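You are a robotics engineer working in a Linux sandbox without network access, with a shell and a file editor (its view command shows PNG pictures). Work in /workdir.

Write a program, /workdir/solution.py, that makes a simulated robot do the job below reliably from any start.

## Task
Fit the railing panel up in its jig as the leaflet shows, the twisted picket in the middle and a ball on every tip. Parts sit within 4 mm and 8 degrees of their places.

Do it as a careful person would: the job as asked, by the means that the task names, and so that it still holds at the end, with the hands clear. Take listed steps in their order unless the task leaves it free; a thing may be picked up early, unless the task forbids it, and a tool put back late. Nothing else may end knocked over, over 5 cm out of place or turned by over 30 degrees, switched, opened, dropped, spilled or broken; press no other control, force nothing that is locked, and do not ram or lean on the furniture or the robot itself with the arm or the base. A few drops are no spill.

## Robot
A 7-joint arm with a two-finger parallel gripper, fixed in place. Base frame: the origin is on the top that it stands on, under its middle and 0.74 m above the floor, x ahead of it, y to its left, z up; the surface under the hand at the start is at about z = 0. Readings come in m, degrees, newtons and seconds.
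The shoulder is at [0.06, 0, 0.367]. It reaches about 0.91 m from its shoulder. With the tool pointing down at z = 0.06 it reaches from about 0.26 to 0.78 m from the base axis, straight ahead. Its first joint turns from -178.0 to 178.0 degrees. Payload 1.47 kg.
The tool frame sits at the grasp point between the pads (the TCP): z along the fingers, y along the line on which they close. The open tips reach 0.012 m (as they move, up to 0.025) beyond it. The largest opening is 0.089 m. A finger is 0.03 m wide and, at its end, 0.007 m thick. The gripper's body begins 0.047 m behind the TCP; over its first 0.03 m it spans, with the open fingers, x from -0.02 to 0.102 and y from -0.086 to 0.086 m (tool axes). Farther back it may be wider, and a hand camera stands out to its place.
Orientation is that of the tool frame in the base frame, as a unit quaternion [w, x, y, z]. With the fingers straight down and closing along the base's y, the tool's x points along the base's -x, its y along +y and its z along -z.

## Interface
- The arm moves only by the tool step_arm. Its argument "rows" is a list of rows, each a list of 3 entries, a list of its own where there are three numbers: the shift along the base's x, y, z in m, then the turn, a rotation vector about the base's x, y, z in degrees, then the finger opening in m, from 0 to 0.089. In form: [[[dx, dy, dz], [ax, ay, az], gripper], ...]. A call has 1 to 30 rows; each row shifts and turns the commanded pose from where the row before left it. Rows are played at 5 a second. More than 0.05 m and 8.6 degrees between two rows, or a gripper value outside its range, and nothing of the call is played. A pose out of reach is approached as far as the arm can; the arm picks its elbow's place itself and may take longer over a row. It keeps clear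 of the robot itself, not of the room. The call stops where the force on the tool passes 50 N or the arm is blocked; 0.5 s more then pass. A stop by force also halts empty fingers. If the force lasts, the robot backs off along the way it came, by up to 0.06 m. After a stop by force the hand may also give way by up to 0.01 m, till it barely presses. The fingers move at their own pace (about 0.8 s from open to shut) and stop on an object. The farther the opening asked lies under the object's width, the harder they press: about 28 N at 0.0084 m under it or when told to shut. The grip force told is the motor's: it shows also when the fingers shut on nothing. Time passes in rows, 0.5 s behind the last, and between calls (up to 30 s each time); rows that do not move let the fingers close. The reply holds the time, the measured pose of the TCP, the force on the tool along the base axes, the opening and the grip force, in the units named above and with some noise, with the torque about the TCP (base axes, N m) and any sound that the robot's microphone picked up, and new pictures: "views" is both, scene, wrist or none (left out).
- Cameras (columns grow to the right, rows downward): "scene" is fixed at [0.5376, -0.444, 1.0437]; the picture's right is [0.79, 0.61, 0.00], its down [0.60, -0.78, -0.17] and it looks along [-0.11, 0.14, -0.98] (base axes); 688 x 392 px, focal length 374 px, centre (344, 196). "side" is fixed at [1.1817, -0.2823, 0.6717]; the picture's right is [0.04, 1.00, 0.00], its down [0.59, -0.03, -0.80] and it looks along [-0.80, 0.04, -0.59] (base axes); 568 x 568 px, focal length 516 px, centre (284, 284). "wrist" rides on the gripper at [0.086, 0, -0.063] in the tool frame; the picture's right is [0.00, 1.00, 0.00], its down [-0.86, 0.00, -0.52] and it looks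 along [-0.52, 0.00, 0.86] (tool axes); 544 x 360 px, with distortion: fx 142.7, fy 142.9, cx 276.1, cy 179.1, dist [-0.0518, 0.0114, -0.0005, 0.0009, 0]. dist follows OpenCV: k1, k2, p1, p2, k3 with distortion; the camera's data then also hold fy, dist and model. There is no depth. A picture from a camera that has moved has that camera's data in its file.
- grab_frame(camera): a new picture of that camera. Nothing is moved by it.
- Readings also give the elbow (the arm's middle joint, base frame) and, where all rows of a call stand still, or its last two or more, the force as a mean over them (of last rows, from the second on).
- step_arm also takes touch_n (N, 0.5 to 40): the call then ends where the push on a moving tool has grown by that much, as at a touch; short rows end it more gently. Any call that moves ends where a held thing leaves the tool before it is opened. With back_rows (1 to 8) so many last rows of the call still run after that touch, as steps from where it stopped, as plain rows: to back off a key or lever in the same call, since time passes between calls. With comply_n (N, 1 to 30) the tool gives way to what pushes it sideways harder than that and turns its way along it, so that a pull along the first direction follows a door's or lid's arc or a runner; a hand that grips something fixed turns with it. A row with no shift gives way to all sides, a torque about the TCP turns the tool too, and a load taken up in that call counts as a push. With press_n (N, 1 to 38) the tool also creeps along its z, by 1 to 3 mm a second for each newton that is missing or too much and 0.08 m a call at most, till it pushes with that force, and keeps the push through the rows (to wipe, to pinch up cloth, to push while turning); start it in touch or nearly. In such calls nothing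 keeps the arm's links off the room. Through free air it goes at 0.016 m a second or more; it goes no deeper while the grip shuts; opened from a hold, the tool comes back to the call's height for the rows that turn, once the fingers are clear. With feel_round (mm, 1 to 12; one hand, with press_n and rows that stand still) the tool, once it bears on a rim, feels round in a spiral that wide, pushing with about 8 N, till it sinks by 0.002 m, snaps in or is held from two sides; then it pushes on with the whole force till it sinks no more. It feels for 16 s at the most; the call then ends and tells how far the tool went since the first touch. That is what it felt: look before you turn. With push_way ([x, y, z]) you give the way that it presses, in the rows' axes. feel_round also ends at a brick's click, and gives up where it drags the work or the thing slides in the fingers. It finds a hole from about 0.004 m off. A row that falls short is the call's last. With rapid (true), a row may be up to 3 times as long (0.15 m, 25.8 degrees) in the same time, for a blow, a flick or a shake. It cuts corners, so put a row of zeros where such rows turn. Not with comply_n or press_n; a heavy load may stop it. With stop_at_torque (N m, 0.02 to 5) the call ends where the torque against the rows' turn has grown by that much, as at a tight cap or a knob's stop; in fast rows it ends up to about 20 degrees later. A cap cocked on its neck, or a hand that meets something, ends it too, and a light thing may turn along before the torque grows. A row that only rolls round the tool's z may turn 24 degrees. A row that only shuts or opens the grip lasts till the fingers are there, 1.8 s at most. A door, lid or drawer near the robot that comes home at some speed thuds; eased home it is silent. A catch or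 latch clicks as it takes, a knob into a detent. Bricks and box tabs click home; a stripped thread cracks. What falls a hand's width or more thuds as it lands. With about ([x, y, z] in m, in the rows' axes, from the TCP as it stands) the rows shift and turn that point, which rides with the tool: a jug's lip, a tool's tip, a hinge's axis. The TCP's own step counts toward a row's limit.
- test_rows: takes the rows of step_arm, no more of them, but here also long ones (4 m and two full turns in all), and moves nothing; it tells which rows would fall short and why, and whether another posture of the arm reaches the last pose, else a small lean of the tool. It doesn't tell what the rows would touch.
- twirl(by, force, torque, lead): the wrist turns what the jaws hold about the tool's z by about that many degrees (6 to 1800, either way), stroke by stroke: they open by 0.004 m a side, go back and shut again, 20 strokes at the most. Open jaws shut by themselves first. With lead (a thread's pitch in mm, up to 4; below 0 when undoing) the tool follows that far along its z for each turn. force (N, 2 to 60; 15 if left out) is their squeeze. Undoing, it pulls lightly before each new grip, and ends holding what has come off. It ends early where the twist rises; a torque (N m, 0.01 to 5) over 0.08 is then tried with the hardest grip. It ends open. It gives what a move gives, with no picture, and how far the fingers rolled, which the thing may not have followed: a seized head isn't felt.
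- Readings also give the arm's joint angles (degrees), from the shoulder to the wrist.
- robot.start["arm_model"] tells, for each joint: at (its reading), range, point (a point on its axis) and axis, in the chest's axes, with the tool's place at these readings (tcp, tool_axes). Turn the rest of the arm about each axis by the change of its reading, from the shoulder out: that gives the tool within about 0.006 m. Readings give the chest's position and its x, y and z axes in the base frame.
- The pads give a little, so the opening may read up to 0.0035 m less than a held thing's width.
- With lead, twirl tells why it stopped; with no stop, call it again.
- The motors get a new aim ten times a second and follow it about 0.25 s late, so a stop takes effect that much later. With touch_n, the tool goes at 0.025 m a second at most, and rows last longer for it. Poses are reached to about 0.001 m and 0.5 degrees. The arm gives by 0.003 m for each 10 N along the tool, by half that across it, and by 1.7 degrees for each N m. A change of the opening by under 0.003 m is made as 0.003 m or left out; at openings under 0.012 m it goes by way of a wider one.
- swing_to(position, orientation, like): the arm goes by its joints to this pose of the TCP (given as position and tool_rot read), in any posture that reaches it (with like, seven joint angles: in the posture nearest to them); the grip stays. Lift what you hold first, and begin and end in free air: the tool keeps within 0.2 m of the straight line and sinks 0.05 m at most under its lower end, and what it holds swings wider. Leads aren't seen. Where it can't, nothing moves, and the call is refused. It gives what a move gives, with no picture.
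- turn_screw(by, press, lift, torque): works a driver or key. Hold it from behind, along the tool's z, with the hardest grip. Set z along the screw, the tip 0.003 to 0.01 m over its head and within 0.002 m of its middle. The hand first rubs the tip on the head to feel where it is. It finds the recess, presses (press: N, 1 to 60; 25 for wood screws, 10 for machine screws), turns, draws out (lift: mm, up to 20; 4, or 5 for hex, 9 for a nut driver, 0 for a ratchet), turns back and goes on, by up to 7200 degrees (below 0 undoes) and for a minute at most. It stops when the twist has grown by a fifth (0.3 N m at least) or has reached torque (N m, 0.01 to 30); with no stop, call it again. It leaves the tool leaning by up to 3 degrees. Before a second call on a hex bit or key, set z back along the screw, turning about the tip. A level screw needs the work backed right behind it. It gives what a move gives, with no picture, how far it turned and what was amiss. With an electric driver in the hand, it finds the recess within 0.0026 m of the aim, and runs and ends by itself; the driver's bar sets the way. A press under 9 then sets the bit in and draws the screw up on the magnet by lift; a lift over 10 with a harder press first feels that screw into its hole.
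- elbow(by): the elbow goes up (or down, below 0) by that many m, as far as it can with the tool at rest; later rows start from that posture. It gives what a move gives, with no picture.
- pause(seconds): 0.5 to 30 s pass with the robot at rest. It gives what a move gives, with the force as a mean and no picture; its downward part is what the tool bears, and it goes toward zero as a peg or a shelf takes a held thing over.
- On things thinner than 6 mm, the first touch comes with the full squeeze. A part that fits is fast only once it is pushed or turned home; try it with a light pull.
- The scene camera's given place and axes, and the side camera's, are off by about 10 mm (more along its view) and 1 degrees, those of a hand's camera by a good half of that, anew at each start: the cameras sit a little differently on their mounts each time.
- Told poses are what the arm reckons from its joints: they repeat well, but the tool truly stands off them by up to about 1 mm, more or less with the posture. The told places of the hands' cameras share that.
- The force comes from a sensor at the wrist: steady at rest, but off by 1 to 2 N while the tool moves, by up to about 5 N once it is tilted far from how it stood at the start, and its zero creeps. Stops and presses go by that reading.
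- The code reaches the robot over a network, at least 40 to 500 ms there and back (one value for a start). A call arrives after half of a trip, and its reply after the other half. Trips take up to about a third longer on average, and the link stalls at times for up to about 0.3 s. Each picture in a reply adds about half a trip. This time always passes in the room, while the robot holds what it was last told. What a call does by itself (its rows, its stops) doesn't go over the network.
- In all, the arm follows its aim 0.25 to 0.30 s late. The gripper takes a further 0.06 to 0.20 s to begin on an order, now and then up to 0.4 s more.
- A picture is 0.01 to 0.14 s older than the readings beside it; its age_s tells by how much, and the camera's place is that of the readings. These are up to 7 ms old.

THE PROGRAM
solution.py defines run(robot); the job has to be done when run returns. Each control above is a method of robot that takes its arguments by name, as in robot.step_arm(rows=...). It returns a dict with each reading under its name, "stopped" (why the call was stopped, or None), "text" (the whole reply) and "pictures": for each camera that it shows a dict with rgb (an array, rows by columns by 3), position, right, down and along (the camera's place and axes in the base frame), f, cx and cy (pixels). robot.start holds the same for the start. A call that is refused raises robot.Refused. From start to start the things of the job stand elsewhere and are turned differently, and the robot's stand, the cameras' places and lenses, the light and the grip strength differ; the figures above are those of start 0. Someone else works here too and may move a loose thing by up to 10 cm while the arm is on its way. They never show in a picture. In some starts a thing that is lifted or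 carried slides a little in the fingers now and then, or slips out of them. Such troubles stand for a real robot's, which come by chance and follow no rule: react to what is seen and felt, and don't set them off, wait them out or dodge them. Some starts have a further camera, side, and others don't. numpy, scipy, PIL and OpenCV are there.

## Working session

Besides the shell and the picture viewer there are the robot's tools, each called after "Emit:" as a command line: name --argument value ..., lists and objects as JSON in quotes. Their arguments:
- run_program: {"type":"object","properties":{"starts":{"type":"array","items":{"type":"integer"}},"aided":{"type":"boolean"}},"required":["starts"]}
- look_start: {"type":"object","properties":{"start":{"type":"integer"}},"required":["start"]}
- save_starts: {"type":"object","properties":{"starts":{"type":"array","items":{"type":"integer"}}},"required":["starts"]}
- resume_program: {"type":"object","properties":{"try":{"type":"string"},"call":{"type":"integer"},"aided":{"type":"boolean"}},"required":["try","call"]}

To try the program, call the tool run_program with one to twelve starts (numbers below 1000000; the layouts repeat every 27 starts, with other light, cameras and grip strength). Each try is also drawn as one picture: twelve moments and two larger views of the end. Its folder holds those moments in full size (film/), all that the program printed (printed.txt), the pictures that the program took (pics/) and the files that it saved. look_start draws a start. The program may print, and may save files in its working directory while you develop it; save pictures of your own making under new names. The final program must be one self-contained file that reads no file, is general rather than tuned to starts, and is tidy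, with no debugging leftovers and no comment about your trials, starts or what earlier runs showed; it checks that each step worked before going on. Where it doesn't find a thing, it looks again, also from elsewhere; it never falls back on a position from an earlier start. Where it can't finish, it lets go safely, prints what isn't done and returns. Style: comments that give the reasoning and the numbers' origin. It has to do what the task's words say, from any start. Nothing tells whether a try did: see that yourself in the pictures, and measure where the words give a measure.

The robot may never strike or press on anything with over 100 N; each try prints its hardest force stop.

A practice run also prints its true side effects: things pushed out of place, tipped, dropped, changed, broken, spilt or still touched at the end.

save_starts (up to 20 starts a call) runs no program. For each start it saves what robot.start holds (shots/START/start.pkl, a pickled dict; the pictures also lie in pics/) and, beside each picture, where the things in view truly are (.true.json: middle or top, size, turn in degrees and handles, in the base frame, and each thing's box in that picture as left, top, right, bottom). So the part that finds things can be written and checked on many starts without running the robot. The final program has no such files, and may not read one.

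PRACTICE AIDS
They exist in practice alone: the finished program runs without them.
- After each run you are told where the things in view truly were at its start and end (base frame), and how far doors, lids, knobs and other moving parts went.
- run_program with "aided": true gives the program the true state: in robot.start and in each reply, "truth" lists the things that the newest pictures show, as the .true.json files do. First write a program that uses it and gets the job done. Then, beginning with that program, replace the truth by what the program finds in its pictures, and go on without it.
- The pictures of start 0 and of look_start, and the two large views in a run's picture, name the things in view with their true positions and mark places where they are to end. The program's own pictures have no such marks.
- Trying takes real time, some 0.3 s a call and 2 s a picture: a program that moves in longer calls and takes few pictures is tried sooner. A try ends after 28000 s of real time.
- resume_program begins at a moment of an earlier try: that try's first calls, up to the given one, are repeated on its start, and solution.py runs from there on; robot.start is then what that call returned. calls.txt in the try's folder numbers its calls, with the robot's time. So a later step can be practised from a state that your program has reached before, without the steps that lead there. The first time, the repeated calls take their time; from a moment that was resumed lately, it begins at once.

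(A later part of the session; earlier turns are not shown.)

Emit:
run_program --starts '[249,250,251,252,253,254]'

```text
start 249: the program ran to its end; ended at 866 s after 442 calls; force stops 0; side effects: none; picture: runs/062_start249/film.png
truly, at the start (base frame, m): punched tube rail middle [0.406, -0.363, 0.01], turned -9.0 degrees; punched flat rail middle [0.305, -0.431, 0.015], turned 0.0 degrees; end post middle [0.17, -0.374, 0.098], turned 0.0 degrees; end post middle [0.17, -0.324, 0.098], turned 0.0 degrees; plain picket middle [0.17, -0.274, 0.094], turned 0.0 degrees; twisted picket middle [0.17, -0.224, 0.094], turned 0.0 degrees; plain picket middle [0.17, -0.174, 0.094], turned 0.0 degrees; cast picket shoe middle [0.682, -0.427, 0.012], turned -31.0 degrees; cast picket shoe middle [0.736, -0.406, 0.012], turned -16.0 degrees; large ball finial middle [0.664, -0.323, 0.026], turned -5.0 degrees; small ball finial middle [0.602, -0.187, 0.02], turned -2.0 degrees; small ball finial middle [0.767, -0.244, 0.02], turned -2.0 degrees; small ball finial middle [0.582, -0.118, 0.02], turned 33.0 degrees; large ball finial middle [0.725, -0.319, 0.026], turned -3.0 degrees
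truly, at the end (base frame, m): punched tube rail middle [0.43, -0.264, 0.018], turned 0.0 degrees; punched flat rail middle [0.43, -0.264, 0.172], turned 0.0 degrees; end post middle [0.3, -0.264, 0.098], turned 3.0 degrees; end post middle [0.56, -0.264, 0.098], turned 3.0 degrees; plain picket middle [0.495, -0.264, 0.098], turned 3.0 degrees; twisted picket middle [0.43, -0.264, 0.098], turned 3.0 degrees; plain picket middle [0.365, -0.264, 0.098], turned 3.0 degrees; cast picket shoe middle [0.365, -0.264, 0.04], turned -87.0 degrees; cast picket shoe middle [0.495, -0.264, 0.04], turned -88.0 degrees; large ball finial middle [0.3, -0.265, 0.202], turned -88.0 degrees; small ball finial middle [0.43, -0.264, 0.196], turned -88.0 degrees; small ball finial middle [0.495, -0.264, 0.196], turned -87.0 degrees; small ball finial middle [0.365, -0.264, 0.196], turned -89.0 degrees; large ball finial middle [0.56, -0.264, 0.202], turned -87.0 degrees; leaflet middle [0.561, 0.069, 0.133], turned 7.0 degrees
Trying again: stopped in row 4: the held thing left the tool; the commanded pose is now the measured one
The panel is fitted up.

start 250: the program ran to its end; ended at 1740 s after 868 calls; force stops 2, the hardest at 85 N; side effects: rl ball0 was dropped, not set down; rl ball4 was dropped, not set down; picture: runs/062_start250/film.png
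truly, at the start (base frame, m): punched tube rail middle [0.385, -0.352, 0.01], turned -9.0 degrees; punched flat rail middle [0.512, -0.455, 0.016], turned 0.0 degrees; end post middle [0.17, -0.374, 0.098], turned 0.0 degrees; end post middle [0.17, -0.324, 0.098], turned 0.0 degrees; plain picket middle [0.17, -0.274, 0.094], turned 0.0 degrees; twisted picket middle [0.17, -0.224, 0.094], turned 0.0 degrees; plain picket middle [0.17, -0.174, 0.094], turned 0.0 degrees; cast picket shoe middle [0.578, -0.387, 0.012], turned -5.0 degrees; cast picket shoe middle [0.646, -0.235, 0.012], turned 17.0 degrees; large ball finial middle [0.664, -0.288, 0.026], turned 2.0 degrees; small ball finial middle [0.601, -0.336, 0.02], turned -10.0 degrees; small ball finial middle [0.761, -0.152, 0.02], turned 16.0 degrees; small ball finial middle [0.66, -0.182, 0.02], turned 37.0 degrees; large ball finial middle [0.762, -0.296, 0.026], turned -35.0 degrees
truly, at the end (base frame, m): punched tube rail middle [0.43, -0.265, 0.021], turned 0.0 degrees; punched flat rail middle [0.431, -0.284, 0.174], turned 0.0 degrees; end post middle [0.301, -0.274, 0.1], turned 0.0 degrees; end post middle [0.56, -0.275, 0.101], turned 0.0 degrees; plain picket middle [0.495, -0.274, 0.098], turned 0.0 degrees; twisted picket middle [0.43, -0.274, 0.098], turned 0.0 degrees; plain picket middle [0.366, -0.274, 0.098], turned 0.0 degrees; cast picket shoe middle [0.366, -0.267, 0.042], turned -90.0 degrees; cast picket shoe middle [0.496, -0.267, 0.042], turned -90.0 degrees; large ball finial middle [0.308, -0.065, 0.017], turned -137.0 degrees; small ball finial middle [0.53, -0.364, 0.02], turned 4.0 degrees; small ball finial middle [0.761, -0.152, 0.02], turned 16.0 degrees; small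 ball finial middle [0.66, -0.182, 0.02], turned 37.0 degrees; large ball finial middle [0.263, -0.044, 0.017], turned -75.0 degrees
Trying again: the held thing left the tool; the commanded pose is now the measured one
Trying again: the large ball is out of reach
Trying again: the force on the tool passed its limit at 85 N (the readings are from after the stop); the commanded pose is now the measured one
Trying again: the force on the tool passed its limit at 81 N (the readings are from after the stop); the commanded pose is now the measured one
Trying again: the large ball is not where it was
Trying again: the large ball is not in its place
Trying again: the large ball is not in its place
Trying again: the large ball is not in its place
Stopped: the next part is nowhere to be seen
Not fitted: large ball, large ball, small ball, small ball, small ball

start 251: the program ran to its end; ended at 852 s after 401 calls; force stops 0; side effects: none; picture: runs/062_start251/film.png
truly, at the start (base frame, m): punched tube rail middle [0.437, -0.367, 0.01], turned -3.0 degrees; punched flat rail middle [0.434, -0.43, 0.016], turned -2.0 degrees; end post middle [0.17, -0.374, 0.098], turned 0.0 degrees; end post middle [0.17, -0.324, 0.098], turned 0.0 degrees; plain picket middle [0.17, -0.274, 0.094], turned 0.0 degrees; twisted picket middle [0.17, -0.224, 0.094], turned 0.0 degrees; plain picket middle [0.17, -0.174, 0.094], turned 0.0 degrees; cast picket shoe middle [0.672, -0.363, 0.012], turned -1.0 degrees; cast picket shoe middle [0.64, -0.452, 0.012], turned 30.0 degrees; large ball finial middle [0.665, -0.306, 0.026], turned -21.0 degrees; small ball finial middle [0.602, -0.172, 0.02], turned -9.0 degrees; small ball finial middle [0.646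, -0.223, 0.02], turned 33.0 degrees; small ball finial middle [0.713, -0.209, 0.02], turned -6.0 degrees; large ball finial middle [0.736, -0.293, 0.026], turned 27.0 degrees; leaflet middle [0.566, 0.022, 0.133], turned 18.0 degrees
truly, at the end (base frame, m): punched tube rail middle [0.43, -0.264, 0.018], turned 0.0 degrees; punched flat rail middle [0.43, -0.264, 0.172], turned 0.0 degrees; end post middle [0.3, -0.264, 0.098], turned 2.0 degrees; end post middle [0.56, -0.264, 0.098], turned 3.0 degrees; plain picket middle [0.495, -0.264, 0.098], turned 3.0 degrees; twisted picket middle [0.43, -0.264, 0.098], turned 2.0 degrees; plain picket middle [0.365, -0.264, 0.098], turned 2.0 degrees; cast picket shoe middle [0.495, -0.264, 0.04], turned -89.0 degrees; cast picket shoe middle [0.365, -0.264, 0.04], turned 2.0 degrees; large ball finial middle [0.3, -0.264, 0.202], turned -89.0 degrees; small ball finial middle [0.365, -0.264, 0.196], turned -88.0 degrees; small ball finial middle [0.43, -0.265, 0.196], turned 1.0 degrees; small ball finial middle [0.495, -0.265, 0.196], turned -87.0 degrees; large ball finial middle [0.56, -0.264, 0.202], turned -89.0 degrees; leaflet middle [0.566, 0.022, 0.133], turned 18.0 degrees
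The panel is fitted up.

start 252: the program ran to its end; ended at 946 s after 442 calls; force stops 0; side effects: none; picture: runs/062_start252/film.png
truly, at the start (base frame, m): punched tube rail middle [0.393, -0.36, 0.01], turned -2.0 degrees; punched flat rail middle [0.505, -0.462, 0.015], turned 10.0 degrees; end post middle [0.17, -0.374, 0.098], turned 0.0 degrees; end post middle [0.17, -0.324, 0.098], turned 0.0 degrees; plain picket middle [0.17, -0.274, 0.094], turned 0.0 degrees; twisted picket middle [0.17, -0.224, 0.094], turned 0.0 degrees; plain picket middle [0.17, -0.174, 0.094], turned 0.0 degrees; cast picket shoe middle [0.589, -0.344, 0.012], turned 2.0 degrees; cast picket shoe middle [0.741, -0.372, 0.012], turned -11.0 degrees; large ball finial middle [0.667, -0.302, 0.026], turned -14.0 degrees; small ball finial middle [0.632, -0.153, 0.02], turned 22.0 degrees; small ball finial middle [0.678, -0.222, 0.02], turned 27.0 degrees; small ball finial middle [0.702, -0.086, 0.02], turned -4.0 degrees; large ball finial middle [0.775, -0.3, 0.026], turned -12.0 degrees; leaflet middle [0.468, 0.104, 0.133], turned -20.0 degrees
truly, at the end (base frame, m): punched tube rail middle [0.43, -0.264, 0.018], turned 0.0 degrees; punched flat rail middle [0.43, -0.264, 0.172], turned 0.0 degrees; end post middle [0.3, -0.264, 0.098], turned 3.0 degrees; end post middle [0.56, -0.264, 0.098], turned 3.0 degrees; plain picket middle [0.495, -0.264, 0.098], turned 2.0 degrees; twisted picket middle [0.43, -0.264, 0.098], turned 3.0 degrees; plain picket middle [0.365, -0.264, 0.098], turned 2.0 degrees; cast picket shoe middle [0.495, -0.264, 0.04], turned -89.0 degrees; cast picket shoe middle [0.365, -0.264, 0.04], turned -91.0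 degrees; large ball finial middle [0.56, -0.264, 0.202], turned -87.0 degrees; small ball finial middle [0.365, -0.265, 0.196], turned -88.0 degrees; small ball finial middle [0.495, -0.264, 0.196], turned -88.0 degrees; small ball finial middle [0.43, -0.264, 0.196], turned -88.0 degrees; large ball finial middle [0.3, -0.265, 0.202], turned -88.0 degrees
The panel is fitted up.

start 253: the program ran to its end; ended at 949 s after 420 calls; force stops 0; side effects: none; picture: runs/062_start253/film.png
truly, at the start (base frame, m): punched tube rail middle [0.427, -0.347, 0.01], turned -4.0 degrees; punched flat rail middle [0.472, -0.422, 0.016], turned -4.0 degrees; end post middle [0.17, -0.374, 0.098], turned 0.0 degrees; end post middle [0.17, -0.324, 0.098], turned 0.0 degrees; plain picket middle [0.17, -0.274, 0.094], turned 0.0 degrees; twisted picket middle [0.17, -0.224, 0.094], turned 0.0 degrees; plain picket middle [0.17, -0.174, 0.094], turned 0.0 degrees; cast picket shoe middle [0.673, -0.384, 0.012], turned 0.0 degrees; cast picket shoe middle [0.742, -0.401, 0.012], turned -34.0 degrees; large ball finial middle [0.678, -0.294, 0.026], turned 1.0 degrees; small ball finial middle [0.655, -0.213, 0.02], turned 0.0 degrees; small ball finial middle [0.752, -0.178, 0.02], turned -19.0 degrees; small ball finial middle [0.679, -0.137, 0.02], turned 0.0 degrees; large ball finial middle [0.761, -0.315, 0.026], turned -19.0 degrees; leaflet middle [0.421, -0.033, 0.133], turned 13.0 degrees
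truly, at the end (base frame, m): punched tube rail middle [0.429, -0.264, 0.018], turned 0.0 degrees; punched flat rail middle [0.43, -0.264, 0.172], turned 0.0 degrees; end post middle [0.3, -0.264, 0.098], turned 2.0 degrees; end post middle [0.56, -0.264, 0.098], turned 3.0 degrees; plain picket middle [0.495, -0.264, 0.098], turned 2.0 degrees; twisted picket middle [0.43, -0.264, 0.098], turned 2.0 degrees; plain picket middle [0.364, -0.264, 0.098], turned 3.0 degrees; cast picket shoe middle [0.364, -0.264, 0.04], turned -88.0 degrees; cast picket shoe middle [0.494, -0.264, 0.04], turned -90.0 degrees; large ball finial middle [0.56, -0.264, 0.202], turned -88.0 degrees; small ball finial middle [0.365, -0.264, 0.196], turned -87.0 degrees; small ball finial middle [0.495, -0.264, 0.196], turned -88.0 degrees; small ball finial middle [0.43, -0.264, 0.196], turned -88.0 degrees; large ball finial middle [0.299, -0.264, 0.202], turned -89.0 degrees; leaflet middle [0.421, -0.033, 0.133], turned 13.0 degrees
The panel is fitted up.

start 254: the program ran to its end; ended at 740 s after 413 calls; force stops 0; side effects: none; picture: runs/062_start254/film.png
truly, at the start (base frame, m): punched tube rail middle [0.403, -0.363, 0.01], turned 0.0 degrees; punched flat rail middle [0.387, -0.45, 0.013], turned -17.0 degrees; end post middle [0.17, -0.374, 0.098], turned 0.0 degrees; end post middle [0.17, -0.324, 0.098], turned 0.0 degrees; plain picket middle [0.17, -0.274, 0.094], turned 0.0 degrees; twisted picket middle [0.17, -0.224, 0.094], turned 0.0 degrees; plain picket middle [0.17, -0.174, 0.094], turned 0.0 degrees; cast picket shoe middle [0.674, -0.386, 0.012], turned -26.0 degrees; cast picket shoe middle [0.792, -0.336, 0.012],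 turned -2.0 degrees; large ball finial middle [0.593, -0.413, 0.026], turned -26.0 degrees; small ball finial middle [0.582, -0.118, 0.02], turned 30.0 degrees; small ball finial middle [0.647, -0.259, 0.02], turned -9.0 degrees; small ball finial middle [0.747, -0.172, 0.02], turned 29.0 degrees; large ball finial middle [0.726, -0.303, 0.026], turned 3.0 degrees
truly, at the end (base frame, m): punched tube rail middle [0.43, -0.264, 0.018], turned 0.0 degrees; punched flat rail middle [0.43, -0.264, 0.172], turned 0.0 degrees; end post middle [0.3, -0.264, 0.098], turned 3.0 degrees; end post middle [0.56, -0.264, 0.098], turned 3.0 degrees; plain picket middle [0.495, -0.264, 0.098], turned 2.0 degrees; twisted picket middle [0.43, -0.264, 0.098], turned 2.0 degrees; plain picket middle [0.365, -0.264, 0.098], turned 2.0 degrees; cast picket shoe middle [0.365, -0.264, 0.04], turned -85.0 degrees; cast picket shoe middle [0.495, -0.264, 0.04], turned -89.0 degrees; large ball finial middle [0.3, -0.265, 0.202], turned -88.0 degrees; small ball finial middle [0.43, -0.265, 0.196], turned -88.0 degrees; small ball finial middle [0.365, -0.265, 0.196], turned -88.0 degrees; small ball finial middle [0.495, -0.265, 0.196], turned -88.0 degrees; large ball finial middle [0.56, -0.264, 0.202], turned -87.0 degrees
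The panel is fitted up.
```

```bash
cd /workdir && ls runs/062_start250 runs/062_start250/film && cat runs/062_start250/printed.txt && wc -l runs/062_start250/calls.txt && grep -n -E "stop|force|left the" runs/062_start250/calls.txt | head -60
```

```text
runs/062_start250:
calls.txt
film
film.png
pics
printed.txt
solution.py

runs/062_start250/film:
00_0s.png
01_45s.png
02_117s.png
03_167s.png
04_263s.png
05_415s.png
06_632s.png
07_825s.png
08_1020s.png
09_1194s.png
10_1470s.png
11_1740s.png
Trying again: the held thing left the tool; the commanded pose is now the measured one
Trying again: the large ball is out of reach
Trying again: the force on the tool passed its limit at 85 N (the readings are from after the stop); the commanded pose is now the measured one
Trying again: the force on the tool passed its limit at 81 N (the readings are from after the stop); the commanded pose is now the measured one
Trying again: the large ball is not where it was
Trying again: the large ball is not in its place
Trying again: the large ball is not in its place
Trying again: the large ball is not in its place
Stopped: the next part is nowhere to be seen
Not fitted: large ball, large ball, small ball, small ball, small ball
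868 runs/062_start250/calls.txt
```

View /workdir/runs/062_start250/film.png

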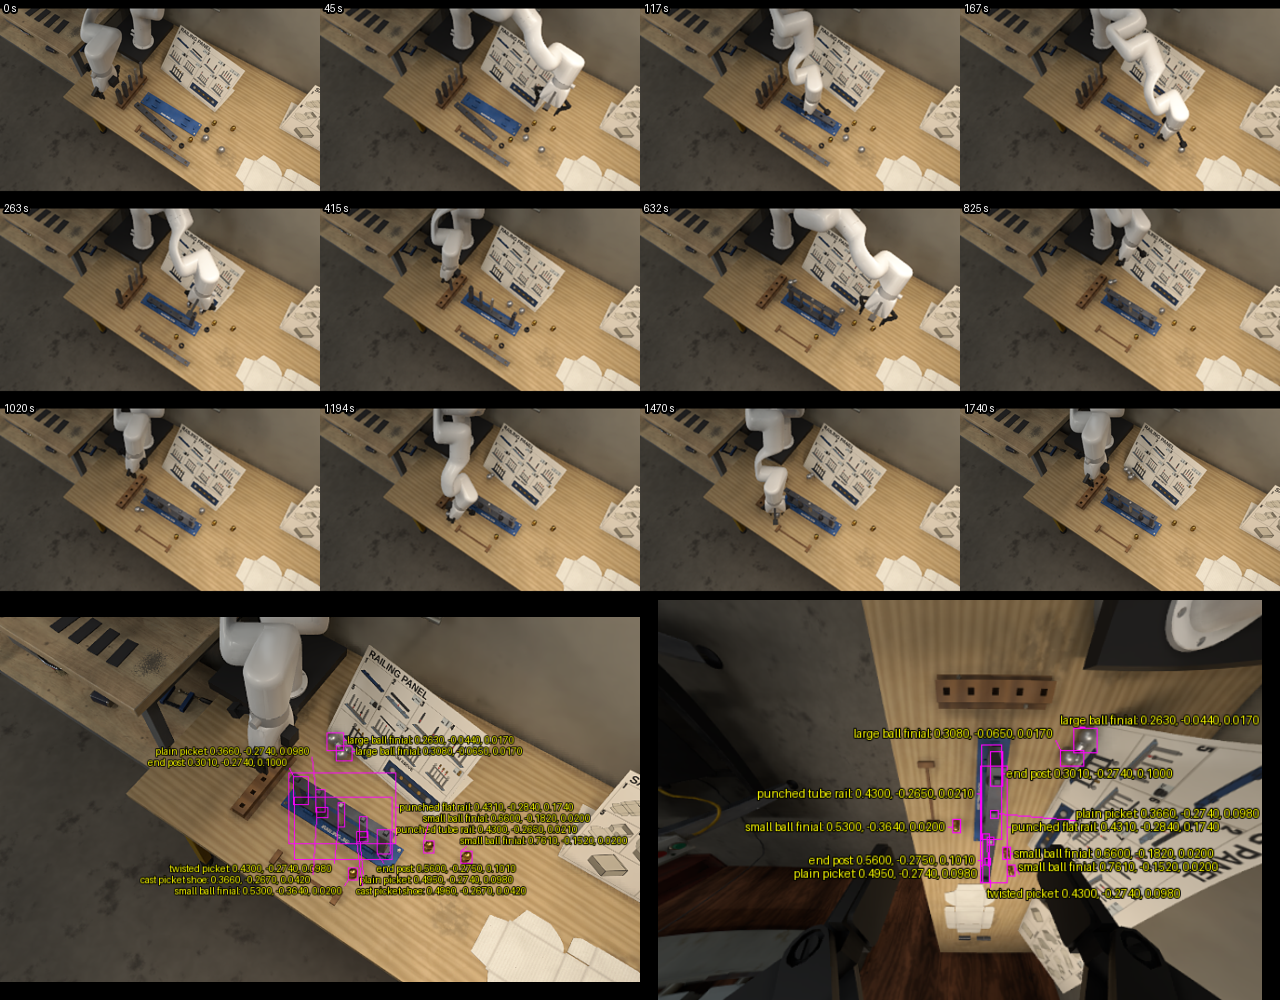

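```bash
cd /workdir && head -5 runs/062_start250/calls.txt | cut -c1-250; awk '{print}' runs/062_start250/calls.txt | cut -c1-200 | sed -n 330,470p
```

```text
1 1.3 s step_arm
2 4.4 s swing_to
3 5.5 s step_arm
4 7.6 s swing_to
5 8.8 s step_arm
330 645.6 s step_arm
331 649.3 s swing_to
332 650.4 s step_arm
333 661.0 s step_arm
334 662.4 s step_arm
335 664.9 s swing_to
336 666.0 s step_arm
337 667.1 s step_arm
338 668.2 s step_arm
339 669.3 s swing_to
340 670.4 s step_arm
341 671.5 s step_arm
342 673.8 s swing_to
343 675.5 s step_arm
344 676.6 s step_arm
345 678.1 s step_arm
346 680.7 s swing_to
347 681.9 s step_arm
348 683.6 s swing_to
349 684.8 s step_arm
350 687.0 s swing_to
351 688.9 s step_arm
352 691.4 s swing_to
353 693.7 s swing_to
354 694.8 s step_arm
355 696.6 s swing_to
356 698.2 s swing_to
357 699.4 s step_arm
358 703.1 s swing_to
359 704.3 s step_arm
360 706.1 s swing_to
361 707.2 s step_arm
362 710.9 s swing_to
363 712.0 s step_arm
364 722.0 s step_arm
365 726.1 s swing_to
366 727.6 s step_arm
367 729.0 s step_arm
368 730.8 s step_arm
369 732.4 s step_arm
370 733.7 s step_arm
371 735.1 s step_arm
372 736.4 s step_arm
373 739.7 s step_arm
374 741.8 s step_arm
375 743.3 s step_arm
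376 747.4 s step_arm
377 748.8 s swing_to
378 750.1 s step_arm
379 751.1 s step_arm
380 752.5 s swing_to
381 754.1 s step_arm
382 757.1 s step_arm
383 759.0 s step_arm
384 760.5 s step_arm
385 762.6 s step_arm
386 765.3 s swing_to
387 766.4 s step_arm
388 767.5 s step_arm
389 768.5 s swing_to
390 769.7 s step_arm
391 770.8 s step_arm
392 772.2 s swing_to
393 773.1 s step_arm
394 774.3 s step_arm
395 776.3 s step_arm
396 779.0 s swing_to
397 780.1 s step_arm
398 782.4 s swing_to
399 784.3 s step_arm
400 785.8 s swing_to
401 786.9 s step_arm
402 789.3 s swing_to
403 791.6 s swing_to
404 792.7 s step_arm
405 795.1 s swing_to
406 796.6 s swing_to
407 797.8 s step_arm
408 802.2 s swing_to
409 803.3 s step_arm
410 805.2 s swing_to
411 806.3 s step_arm
412 810.0 s swing_to
413 811.1 s step_arm
414 820.9 s step_arm
415 825.0 s swing_to
416 826.6 s step_arm
417 827.9 s step_arm
418 829.8 s step_arm
419 831.4 s step_arm
420 834.5 s step_arm
421 836.7 s step_arm
422 838.5 s step_arm
423 842.5 s step_arm
424 843.9 s swing_to
425 845.2 s step_arm
426 846.3 s step_arm
427 847.6 s swing_to
428 849.1 s step_arm
429 851.8 s step_arm
430 853.8 s step_arm
431 855.3 s step_arm
432 857.4 s step_arm
433 860.1 s swing_to
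434 861.2 s step_arm
435 862.4 s step_arm
436 863.4 s swing_to
437 864.5 s step_arm
438 865.6 s step_arm
439 867.8 s swing_to
440 869.5 s step_arm
441 870.6 s step_arm
442 872.7 s step_arm
443 875.4 s swing_to
444 876.5 s step_arm
445 878.8 s swing_to
446 880.6 s step_arm
447 883.1 s swing_to
448 885.0 s step_arm
449 888.6 s swing_to
450 889.8 s step_arm
451 892.2 s swing_to
452 893.9 s swing_to
453 895.7 s step_arm
454 899.3 s swing_to
455 900.4 s step_arm
456 902.3 s swing_to
457 903.4 s step_arm
458 907.1 s swing_to
459 908.2 s step_arm
460 918.1 s step_arm
461 921.6 s swing_to
462 923.1 s step_arm
463 924.4 s step_arm
464 926.3 s step_arm
465 927.9 s step_arm
466 931.0 s step_arm
467 933.1 s step_arm
468 934.6 s step_arm
469 937.7 s step_arm
470 939.0 s swing_to
```

```bash
cd /workdir && cat dev/src/40_job.py
```

```text
# --------------------------------------------------------------------------------------------
# The job
# --------------------------------------------------------------------------------------------

# The leaflet's steps: a part and its hole, counted from the middle and away from the robot.
# Large balls come before their small neighbours stand in the way of the fingers.
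STEPS = ((TUBE, 0), (POST, 2), (POST, -2), (PLAIN, -1), (TWISTED, 0), (PLAIN, 1), (SHOE, 1), (SHOE, -1),
         (FLAT, 0), (LARGE, -2), (LARGE, 2), (SMALL, -1), (SMALL, 0), (SMALL, 1))
FITTED_AT = {TUBE: 0.018, FLAT: 0.172, SHOE: TUBE_TOP, LARGE: FLAT_TOP, SMALL: FLAT_TOP,
             **dict.fromkeys(BARS, 0.098)}

# Where to look from: the TCP along, across and over the jig's middle, then yaw and lean.
FIRST_LOOK = (-0.03, 0, 0.28, 180, 20)
JIG_LOOKS = ((0, -0.055, 0.09, 270), (0.06, 0, 0.08, 180), (0, 0.055, 0.09, 90), (-0.06, 0, 0.08, 0))
TABLE_LOOKS = ((0, -0.04, 0.28, 180, 20), (0.17, 0.08, 0.28, 180, 25), (0.17, -0.12, 0.28, 180, 25),
               (0.24, 0.06, 0.28, 90, 20), (-0.04, 0.02, 0.28, 90, 20))
RACK_LOOKS = ((-0.2, -0.03, 0.26, 180), (-0.2, -0.06, 0.26, 135), (-0.19, -0.03, 0.26, 0))
PLACE_LOOKS = ((0, 0.27, 90), (0.04, 0.28, 90), (-0.07, 0.25, 90, -15))  # level with a hole
# Each look round is shifted against the one before, so that what was hidden shows.
LOOK_SHIFTS = ((0, 0, 0), (0.04, -0.04, 0.02), (-0.02, 0.03, 0))

# Spots to try, in steps lengthways and sideways, when a part does not go in where it was aimed.
PECKS = ((0, 0), (1, 0), (-1, 0), (0, 1), (0, -1), (2, 0), (-2, 0))


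class Job:
    def __init__(self, robot):
        self.robot, self.arm = robot, Arm(robot)
        self.eye = Eye(self.arm.pose, robot.start["pictures"]["wrist"])
        self.jig = self.jig_views = self.survey = self.clutter = self.first_clutter = None
        self.fitted, self.loose = set(), []  # steps that are done; things still to be fitted
        self.held = None  # the thing in the jaws, with its pose in the tool's frame
        self.way_back = []  # that thing's poses on its way back to where it was taken
        self.laid = None  # the thing that was last set down
        self.spots_used = []  # where things were set down since a part was last fitted
        self.under_way = None  # the step that has been begun and is not yet seen to be done
        self.failures = []  # things, and grips on them, that came to nothing
        self.look_shifts = cycle(LOOK_SHIFTS)

    @property
    def open_steps(self):
        return [step for step in STEPS if step not in self.fitted]

    def in_panel(self, kind, hole):
        return Thing(kind, self.jig @ Pose([PITCH * hole, 0, FITTED_AT[kind]]))

    def panel(self, steps):
        return [Thing(JIG, self.jig), *(self.in_panel(*step) for step in steps)]

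    def on_jig(self, thing):
        return Thing(JIG, self.jig).meets(thing.middle * [1, 1, 0])

    def is_stray(self, thing):
        """Whether it is a bar out of the rack, which stands 0.26 m from the jig's middle towards the robot."""
        return thing.kind in BARS and not (thing.on_end and self.jig.inv()(thing.middle)[0] < -0.2)

    def room(self, without=None, steps=None):
        """The free space with those steps done; by default, as things stand."""
        things = self.panel(steps or self.fitted) + [thing for thing in self.loose if thing is not without]
        return Room(self.arm, self.survey, np.maximum(self.clutter, self.survey.heights(things)))

    def over_jig(self, u, v, z, yaw, lean=0):
        return self.jig @ Pose([u, v, z], hand(yaw, lean))

    # ---- Looking ---------------------------------------------------------------------------

    def view(self):
        return View(self.eye, self.arm.reply["pictures"]["wrist"], self.arm.pose.p, self.arm.width)

    def look(self, *goals):
        self.arm.travel(*goals, rest=2, views="wrist")
        return self.view()

    def look_from(self, places, shift=(0, 0, 0)):
        """Views from places over the jig, with nothing in the way between them."""
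        views = []
        for place in places:
            self.arm.swing(self.arm.drawn_in(self.over_jig(*place).moved(shift)))
            views.append(self.look())
        return views

    def find_jig(self):
        """Look where the fixed cameras show a blue plate, then all round; calibrate on the plate."""
        fixed = [Picture(picture) for name, picture in self.robot.start["pictures"].items() if name != "wrist"]
        hints = sorted((plate for picture in fixed for plate in blue_plates(picture)), key=lambda plate: plate[0])
        spots = [pose.p for misfit, pose in hints if misfit < 0.15]
        spots += [turn(EZ, heading(self.arm.pose.p) + angle) @ [0.45, 0, 0] for angle in (0, 40, -40, 80, -80)]
        self.arm.opening = 0.089  # Wide open, the fingers hide the least.
        for spot in spots:
            self.arm.rise(0.42)
            self.arm.swing(Pose(spot, hand(heading(spot) + 180)).at(0.4), stride=360)
            plates = blue_plates(self.look())
            if not plates or plates[0][0] > 0.1:
                continue
            self.jig = plates[0][1]
            views = self.jig_views = self.look_from([FIRST_LOOK])
            self.eye.wood = wood_colour(views[0], self.jig)
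            self.jig = min(blue_plates(views[0]) + plates[:1], key=lambda plate: plate[0])[1]
            self.arm.swing(self.over_jig(*JIG_LOOKS[0]).at(0.2))
            views += self.look_from(JIG_LOOKS)
            self.jig, support = calibrate(views, self.jig)
            if support > 0.5:
                return
        raise Mishap("the jig was not found")

    def failures_on(self, thing):
        return sum(alike(failed.kind) is alike(thing.kind) and np.linalg.norm(failed.middle - thing.middle) < 0.02
                   for failed, _ in self.failures)

    def look_round(self, credit=0.0):
        """Find all the parts that are not yet fitted, and what else is in the way.

        `credit` is added to the scores: what is accepted on credit is still checked from close by.
        """
        self.arm.opening = 0.089
        self.arm.rise(0.28)  # over all that stands on the table
        views = self.look_from(TABLE_LOOKS + RACK_LOOKS, self.jig.R @ next(self.look_shifts))
        first = self.first_clutter is None
        if first:  # Views from afar settle the plate's direction best.
            self.jig = calibrate(self.jig_views + views[:len(TABLE_LOOKS)], self.jig)[0]
            self.jig_views.clear()
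        survey = self.survey = Survey(views, self.jig)
        wanted = Counter(alike(kind) for kind, _ in self.open_steps)
        panel, before, self.loose = self.panel(self.fitted), self.loose, []

        def add(found):
            for thing in found:
                # What stood there at the first look and was no part then is less likely to be one now.
                old = 0 if first else np.mean(survey.under(self.first_clutter, thing.points) > 0)
                thing.score += credit - 0.03 * self.failures_on(thing) - 0.15 * old
            chosen = select(found, wanted, self.loose + panel[1:])
            wanted.subtract(alike(thing.kind) for thing in chosen)
            self.loose += chosen

        # While both rails are loose, one may have been taken for the other: they are told apart anew.
        add([survey.still_there(thing, panel + before) for thing in before if self.fitted or thing.kind not in RAILS])
        # Bars stand in their rack, 6 mm up; one that was dropped may have landed on end near the jig.
        for some, middle in ((views[-4:], (-0.26, 0, 0.006)), (views[:len(TABLE_LOOKS)], (0, 0, 0))):
            if wanted[POST] + wanted[PLAIN]:
                add(Survey(some, self.jig).standing_bars(self.jig(middle), panel + self.loose))
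        pickets = {bar: twistedness(views[-4:-1], bar) for bar in self.loose if bar.kind is PLAIN and bar.on_end}
        # Plain pickets reach 0.03, the twisted one 0.075 or more.
        if max(pickets.values(), default=0) > 0.04 and all(thing.kind is not TWISTED for thing in panel + self.loose):
            max(pickets, key=pickets.get).kind = TWISTED
        for kinds in (RAILS, BARS):
            kinds = [kind for kind in kinds if wanted[alike(kind)]]
            if kinds:
                add(survey.long_parts(kinds, panel + self.loose))
        add([thing for kind in FITTINGS if wanted[kind] for thing in survey.fittings(kind, panel + self.loose)])
        for kind in BALLS:
            if wanted[kind] and (FLAT, 0) in self.fitted:
                add(survey.on_rail(kind, self.in_panel(FLAT, 0), panel + self.loose))
        clutter = survey.clutter(panel + self.loose)
        self.clutter = np.maximum(clutter, survey.racks(panel + self.loose))
        if first:
            self.first_clutter = clutter

    def inspect(self, step, fallen=False):
        """Look at a step's place and note whether its part is in. Returns the part if it is perched there.

        A ball that has fallen on its tip may lean along the line of sight, so it takes all views to tell.
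        """
        (kind, hole), thing, views = step, self.in_panel(*step), []
        others = [bar for bar in self.panel(self.fitted - {step}) if bar.kind in BARS and kind not in RAILS
                  and not bar.meets(thing.pose.at(0.1).p)]
        self.arm.opening = 0.06
        self.fitted.add(step)
        for place in PLACE_LOOKS:
            self.cruise(self.over_jig(PITCH * hole, *place))
            views.append(self.look())
            if not (fallen and kind in BALLS) and is_in_place(views[-1], thing, others):
                return None
        seen = perched(views, thing, others)
        if seen and np.linalg.norm(seen.middle - thing.middle) < 0.003:
            return None
        self.fitted.discard(step)
        return seen

    def find(self, kind):
        """A loose part of that kind. Of the pickets, the one nearest the base, as the rest hem it in.

        A bar that is out of its rack comes first, and a missing one is sought first: it may be in the next one's way.
        """
        wanted = sum(alike(other) is alike(kind) for other, _ in self.open_steps) if kind in BARS else 1
        for credit in (None, 0, 0.08, 0.16):
            if credit is not None:
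                self.look_round(credit)
            found = [thing for thing in self.loose if alike(thing.kind) is alike(kind)]
            if len(found) >= (1 if credit else wanted) or self.laid in found:
                break
        if self.laid in found:
            return self.laid
        return min(found, key=lambda thing: (not self.is_stray(thing), np.hypot(*thing.middle[:2])), default=None)

    # ---- Taking and leaving ----------------------------------------------------------------

    def cruise(self, goal):
        first, second, posture = self.room().route(goal, self.held)
        self.arm.travel(first)
        self.arm.swing(second, posture)
        if np.linalg.norm(second.p - goal.p) > MM:
            self.arm.travel(goal)

    def rank(self, thing, options, room, way=None):
        """Grips, or rakes that go that way, with their costs, the cheapest first. A touch costs 100."""
        costs, poses = zip(*options)
        paths = [[pose.moved(back * retreat(thing, pose)) for back in (0.12, 0.06)]
                 + (way_out(thing, pose)[::3] if way is None else [pose, pose.moved(RAKE * way)]) for pose in poses]
        openings = [open_width(thing, pose.R) if way is None else 0 for pose in poses]
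        costs = costs + 100 * np.maximum(1 - room.ease_along(paths, openings), 0)
        for _, failed in self.failures:  # The fingers come down in the same place when the hand is turned round.
            costs += [40 * (np.linalg.norm(pose.p - failed.p) < 0.02
                            and np.abs(np.diag(pose.R.T @ failed.R)[1:]).min() > 0.9) for pose in poses]
        return sorted(zip(costs, poses), key=lambda option: option[0])

    def choose_grip(self, thing):
        """A slanted grip for a fallen thing if there is room for one, or else one from above, with its cost.

        A bar is first laid out by its middle, where the jaws can tell whether it is twisted.
        """
        room = self.room(without=thing)
        if not thing.upright and (thing.kind in FITTINGS or thing.kind in BARS and thing is self.laid):
            cost, pose = self.rank(thing, slanted_grips(thing), room)[0]
            if cost < 30:
                return cost, pose
        cost, pose = self.rank(thing, grips(thing), room)[0]
        return (cost, pose) if cost < 200 else (np.inf, None)

    def track(self, view, thing, pose, whole=True):
        """Check in a close view that the thing is still there, and correct the tool's pose to suit."""
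        others = [other for other in self.loose if other.distance(thing.middle) < 0.1]
        seen = fit_closely(view, thing, others)
        turned = seen.on_edge != thing.on_edge
        if whole and (turned or thing.kind in FITTINGS):
            # From close by the true posture fits better by 0.2 or more, and a wrong one by 0.12 at the most.
            rival = seen if turned else other_posture(view, seen, others)
            if rival.score > (0.6 if turned else max(seen.score + 0.18, LEAST_SCORE[thing.kind])):
                self.loose.append(rival)
                self.failures[-1] = (thing, Pose())  # The grip is not to blame.
                raise Misjudged(f"the {thing.kind.name} rests otherwise than it seemed")
        # A rail's holes show only with the bright table behind them.
        shifted = thing.kind in RAILS and seen.upright and not self.on_jig(seen) and holes_match([view], seen) < 0.35
        # Between the fingers a silver ball scores as little as 0.3; bare table scores under 0.1.
        if turned or shifted or seen.score < 0.22 or np.linalg.norm(seen.middle - thing.middle) > 0.012:
            raise Mishap(f"the {thing.kind.name} is not where it was")
        if thing.kind in BARS and thing.upright:  # Seen end on, it is placed worse than from afar.
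            return thing, pose
        spin = turn(EZ, 0 if thing.on_end else heading(seen.axis) - heading(thing.axis))
        return seen, top_grip(seen, spin @ pose.R).moved(spin @ (pose.p - top_grip(thing, pose.R).p))

    def approach(self, thing, pose):
        """Go to 40 mm short of a pose at a thing, looking on the way, since someone may move it."""
        self.failures.append((thing, pose))
        self.cruise(pose.moved(0.12 * retreat(thing, pose)))
        self.loose.remove(thing)
        for distance in (0.12, 0.06):
            thing, pose = self.track(self.look(pose.moved(distance * retreat(thing, pose))), thing, pose)
        self.arm.settle(pose.moved(0.04 * retreat(thing, pose)))
        return thing, pose

    def rake(self, thing):
        """Draw a thing out to where the jaws fit round it. Returns False if there is no way to."""
        if thing.kind in RAILS and self.on_jig(thing):  # It would be forced against the lugs or the tips.
< truncated lines 266-350 >
... would else lift what leans on its lower finger.
        across = arm.aim.R[:, 1]
        arm.travel(arm.drawn_in(arm.aim.moved(0.06 * (EZ - across[2] * across)), arm.angles), step=0.015)

    def is_handy(self, thing, room):
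        """Whether a thing can be taken, in that room, in a way that gets it nearer to being fitted."""
        fallen = not thing.upright and thing.kind not in RAILS
        options = [option for option in (slanted_grips if fallen else grips)(thing) if option[0] < 20]
        return self.rank(thing, options, room)[0][0] < 20

    def set_down(self, avoid=None):
        """Leave the held thing on the nearest bare spot from which it will be handy, well off `avoid`."""
        arm, survey, kind, grip = self.arm, self.survey, self.held.kind, self.held.pose
        waits = kind in (FLAT, *FITTINGS)  # It may have to wait for the bars, which travel in lanes beside the jig.
        now, later = self.room(), self.room(steps=STEPS if waits else None)
        spots = [spot for spot in survey.grid[::10, ::10][now.across[0][::10, ::10] > 0.03]
                 if not waits or max(np.abs(self.jig.inv()(spot)[:2]) - [0.23, 0.095]) > 0]
        # A spot that led nowhere may have something in the way that the pictures do not show.
        spots = [spot for spot in spots if (not avoid or avoid.distance(spot) > 0.12)
                 and all(np.linalg.norm(spot - used) > 0.03 for used in self.spots_used)]
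        # The arm works best up to 0.62 m from its base.
        here = arm.aim(self.held.middle) * [1, 1, 0]
        here *= min(1, 0.62 / np.linalg.norm(here))
        spots.sort(key=lambda spot: np.linalg.norm(spot - here))
        axes = [self.jig.R @ turn(EZ, yaw) @ setting_axes(self.held) for yaw in range(0, 360, 30)]
        axes.sort(key=lambda R: np.linalg.norm(rotvec(R @ arm.aim.R.T)))
        for spot, R in product(spots[:150] + spots[150::4], axes):
            thing = resting(kind, spot, R @ grip.R)
            pose, thing = thing.pose @ grip.inv(), tumbled(thing)
            if (now.clearance(thing.points * [1, 1, 0]).min() > (0.025 if kind in FITTINGS else 0.012)
                    and now.ease_along([[pose.moved(z * EZ) for z in (0.04, 0, 0.06)]], arm.width + 0.014) >= 1
                    and self.is_handy(thing, later)):
                break
        else:
            raise Mishap(f"there is no room to set the {kind.name} down")
        self.cruise(pose.moved(0.04 * EZ))
        self.check_hold()
        if self.note_turning():
            self.set_down(avoid)
            return
        self.spots_used.append(spot)
        arm.travel(pose.moved(0.012 * EZ))
        arm.feel(-0.02 * EZ, 3)
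        self.check_hold()
        if arm.pose.p[2] > pose.p[2] + 0.009:
            raise Mishap(f"something is in the way of the {kind.name}")
        self.release()
        self.laid = thing
        self.loose.append(thing)

    def recover(self):
        """After a mishap: put back what is still held, and back away with open jaws."""
        arm = self.arm
        if self.held and arm.holds:
            arm.go(arm.aim.moved(0.03 * EZ), step=0.01)
            path = [pose @ self.held.pose.inv() for pose in self.way_back]
            self.cruise(path[0])
            arm.follow(path[1:-1])
            arm.go(path[-1], step=0.004, pace=4, touch_n=6)
        if arm.holds:
            arm.jaws(arm.width + 0.014)
        self.held = None
        arm.go(arm.drawn_in(arm.aim.moved(-0.05 * arm.aim.R[:, 2]), arm.angles), step=0.015)

    # ---- Fitting ---------------------------------------------------------------------------

    def holding(self, position, yaw):
        """The tool's pose that holds the part upright at that place, turned so against the jig."""
        return Pose(position, self.jig.R @ turn(EZ, yaw)) @ self.held.pose.inv()

    def insert(self, goal, yaw, step, slack):
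        """Lower a rail or bar to its place; it is in if it comes within `slack` of the full depth.

        It starts 28 mm up, for 20 mm of engagement and room for what it may have sunk in the jaws.
        """
        arm, home = self.arm, self.holding(goal, yaw)
        for peck in PECKS:
            above = home.moved(self.jig.R @ [*(step * np.array(peck)), 0.028])
            arm.settle(above)
            arm.feel(-0.036 * EZ, 8)
            self.check_hold()
            if arm.pose.p[2] < home.p[2] + slack:
                return True
            arm.travel(arm.aim.at(above.p[2]), step=0.01)
        return False

    def fit_rail(self, goal, _):
        # A rail fits either way round: it keeps the way that is nearer.
        yaw = 180 * round(heading(self.jig.R.T @ self.arm.aim.R @ self.held.axis) / 180)
        self.cruise(self.holding(goal + 0.04 * EZ, yaw))
        measured = self.measure()
        # The jig leaves the tube about 1 mm of play; the tips' tapers leave the flat rail more.
        fitted = self.insert(goal, yaw, *((1.2 * MM, 0.006) if self.held.kind is TUBE else (1.5 * MM, 0.009)))
        if not (fitted or measured):
            raise Mishap(f"the {self.held.kind.name} sits badly in the jaws")
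        return fitted

    def fit_bar(self, goal, attempt):
        # A bar that was reared has the camera down beside it, and the wrist far out to that side.
        arm, yaws = self.arm, (0, 90, 270, 180)
        paths = [[self.holding(goal + z * EZ, yaw) for z in (0.07, 0)] for yaw in yaws]
        yaw = yaws[np.argmax(np.minimum(self.room().ease_along(paths, arm.width + 0.014), 1))]
        # Its foot shows well only against bare wood: look at it in a lane beside the jig.
        side = {90: 1, 270: -1}.get(yaw, np.sign(self.jig.inv()(arm.aim.p)[1]) * (-1) ** attempt)
        self.cruise(self.holding(goal + self.jig.R @ [0, 0.06 * side, 0.07], yaw))
        self.measure()
        # It may have sunk by up to the 45 mm that the pads overlap it: feel that on the tube, beside the hole.
        beside = self.jig.R @ [-0.014 if self.jig.inv()(goal)[0] > 0.01 else 0.014, 0, TUBE_TOP - JIG_TOP]
        on_tube = self.holding(goal + beside, yaw)
        arm.travel(on_tube.moved(0.05 * EZ))
        touched = arm.feel(-0.06 * EZ, 3, step=2.5 * MM)
        self.check_hold()
        if not touched:
            raise Mishap("the tube rail is not under the bar")
        sunk = arm.pose.p[2] - on_tube.p[2]
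        arm.travel(arm.aim.moved(0.012 * EZ), step=0.01)
        if sunk > 0.005:  # Then the picture was read wrongly, too.
            self.held.pose = self.held.pose @ Pose(-sunk * EZ)
            return False
        return self.insert(goal, yaw, 2.5 * MM, 0.009)

    def fit_round(self, goal, _):
        """Put a shoe or ball on a tip. Its hole is square: turn it under a light push until it drops."""
        arm, tip = self.arm, Pose(goal).at(TIP).p
        self.cruise(self.holding(tip + 0.065 * EZ, 30))
        self.measure()
        on_tip = self.holding(tip, 30)
        # A shoe is led down until the hand's body, 47 mm behind the TCP, is 3 mm over the tips; it slides the rest.
        lowest = TIP + 0.003 - min((on_tip.R @ [x, 0, -0.047])[2] for x in (-0.02, 0.102))
        for peck in PECKS[:5]:  # First along the camera's view, of which the picture tells least.
            above = on_tip.moved(self.jig.R @ turn(EZ, 30) @ [*(2 * MM * np.array(peck)), 0.006])
            arm.settle(above)
            arm.feel(-0.018 * EZ, 2)
            # Askew, it sinks 2 to 3 mm on the taper; in line, a ball sinks 12 mm and a shoe on and on.
            for _ in range(3):
                left = 110 - rotvec(arm.pose.R @ on_tip.R.T)[2]
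                if left < 10:
                    break
                if arm.pose.p[2] > on_tip.p[2] - 0.006 and any(
                        arm.twist(self.held.pose.p, left / 2) for _ in range(2)):
                    arm.twist(self.held.pose.p, -4)
                arm.feel((lowest - arm.aim.p[2]) * EZ, 7)
                self.check_hold()
                if arm.pose.p[2] < on_tip.p[2] - (0.025 if self.held.kind is SHOE else 0.008):
                    return True
                on_tip = on_tip.at(max(on_tip.p[2], arm.pose.p[2]))  # It may sit lower in the jaws than it seemed.
            arm.travel(arm.aim.at(above.p[2] + 0.004), step=0.01)
        return False

    def fit(self):
        """Fit the held part at the first open step of its kind, measuring it anew after each failure.

        A shoe or ball that misses gets tilted in the jaws: it goes back on the table, which squares it up.
        """
        kind = self.held.kind
        step = next((step for step in self.open_steps if step[0] is kind), None)
        if not step:
            raise Mishap(f"no {kind.name} is wanted")
        self.under_way = step
        how = self.fit_rail if kind in RAILS else self.fit_bar if kind in BARS else self.fit_round
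        if not any(how(self.in_panel(*step).pose.p, attempt) for attempt in range(1 if kind in FITTINGS else 4)):
            raise Mishap(f"the {kind.name} does not go in")
        self.fitted.add(step)
        self.spots_used.clear()
        self.release()
        self.confirm(step)

    def confirm(self, step):
        self.under_way = step
        self.inspect(step)
        if step not in self.fitted:
            raise Mishap(f"the {step[0].name} is not in its place")
        self.under_way = None

    def clear_round(self, thing):
        """Move away the nearest part that hems a thing in. Returns False if there is none to move.

        A standing bar goes to its hole, since it would not be safe on end anywhere else.
        """
        gaps = {other: thing.distance(other.middle * [1, 1, 0]) for other in self.loose if other is not thing}
        for other in sorted(gaps, key=gaps.get):
            standing = other.kind in BARS and other.upright and (TUBE, 0) in self.fitted
            if gaps[other] < 0.1 and (standing or other.kind in FITTINGS):
                cost, pose = self.choose_grip(other)
                if cost < (200 if standing else 100):  # The rack is always a tight place.
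                    self.fetch(other, pose)
                    if standing:
                        self.fit()
                    else:
                        self.set_down(avoid=thing)
                    return True
        return False

    def advance(self):
        """Handle one part. Returns False if the part that is due cannot be found."""
        kind, awkward = self.open_steps[0][0], []
        if len(self.fitted) == 1 and not any(map(self.is_stray, self.loose)):
            # Standing bars will be in the arm's way: set right what leans or lies, and fetch far fittings nearer.
            if len(self.loose) < len(self.open_steps):
                self.look_round(credit=0.08)
            awkward = [thing for thing in self.loose if thing.kind in (FLAT, *FITTINGS) and not thing.upright
                       or thing.kind in FITTINGS and not self.is_handy(thing, self.room(thing, STEPS))]
        thing = min(awkward, key=lambda thing: np.hypot(*thing.middle[:2])) if awkward else self.find(kind)
        if not thing:
            return False
        cost, pose = self.choose_grip(thing)
        if cost + 40 * self.failures_on(thing) > 110 and not (thing.kind in BARS and thing.on_end):
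            remedies = (self.clear_round, self.rake) if thing.kind in FITTINGS else (self.rake, self.clear_round)
            if any(remedy(thing) for remedy in remedies):
                return True
        if not pose:
            self.failures.append((thing, Pose()))
            self.loose.remove(thing)
            raise Mishap(f"the {thing.kind.name} is out of reach")
        self.fetch(thing, pose)
        # One that was perched on a tip may sit askew in the jaws: the table squares it up.
        if awkward or not can_fit(self.held) or thing.kind in FITTINGS and thing.pose.p[2] > FLAT_TOP + 0.003:
            self.set_down()
        else:
            self.fit()
        return True

    def feels_home(self, rail):
        """Press a rail down between its outer holes, and feel its height: caught on an edge, it looks much the same."""
        arm, level = self.arm, rail.points[:, 2].max() + tip_reach(0)
        arm.jaws(0)
        for along in (-1.5 * PITCH, 1.5 * PITCH):
            above = self.over_jig(along, 0, 0, 270).at(level + 0.03)
            self.cruise(above)
            arm.feel(-0.035 * EZ, 6)
            proud = arm.pose.p[2] - level
            arm.travel(above)
            if proud > 0.0035:  # The table's height and the arm's reckoning are each good to 1 mm.
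                return False
        return True

    def take_stock(self):
        """After a mishap. A part that fell over its place may have gone in, or be perched there."""
        self.recover()
        step = self.under_way
        self.laid = step and self.inspect(step, fallen=True)
        if step in self.fitted and step[0] in RAILS and not self.feels_home(self.in_panel(*step)):
            self.fitted.remove(step)
            self.laid = self.in_panel(*step)
        if step in self.fitted:
            self.under_way = None
        self.look_round()
        if self.laid and not any(thing.kind is self.laid.kind and thing.distance(self.laid.middle) < 0.02
                                 for thing in self.loose):
            self.loose.append(self.laid)

    def build(self):
        self.find_jig()
        self.look_round()
        troubled, rounds = False, Counter()
        # A fallen part takes up to four rounds. More than four such tries would only push things about.
        while rounds[len(self.fitted)] < 16:
            rounds[len(self.fitted)] += 1
            try:
                if troubled:
                    self.take_stock()
                troubled = False
                if not self.open_steps:
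                    # The balls only sit on their tips: see that none has been brushed off since.
                    for step in STEPS[-5:]:
                        self.confirm(step)
                    return
                if not self.advance():
                    print("Stopped: the next part is nowhere to be seen")
                    return
            except Mishap as mishap:
                print("Trying again:", mishap)
                troubled = troubled or not isinstance(mishap, Misjudged)
        raise Mishap("too many tries at one part")

    def withdraw(self):
        """Put back what is held, if that can be done, and take the hand clear."""
        for move in (self.recover, lambda: self.arm.rise(0.36)):
            try:
                move()
            except (Mishap, self.robot.Refused) as trouble:
                print("While withdrawing:", trouble)


def run(robot):
    job = Job(robot)
    try:
        job.build()
    except (Mishap, robot.Refused) as trouble:
        print("Stopped:", trouble)
    job.withdraw()
    if job.open_steps:
        print("Not fitted:", ", ".join(kind.name for kind, _ in job.open_steps))
    else:
        print("The panel is fitted up.")
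```

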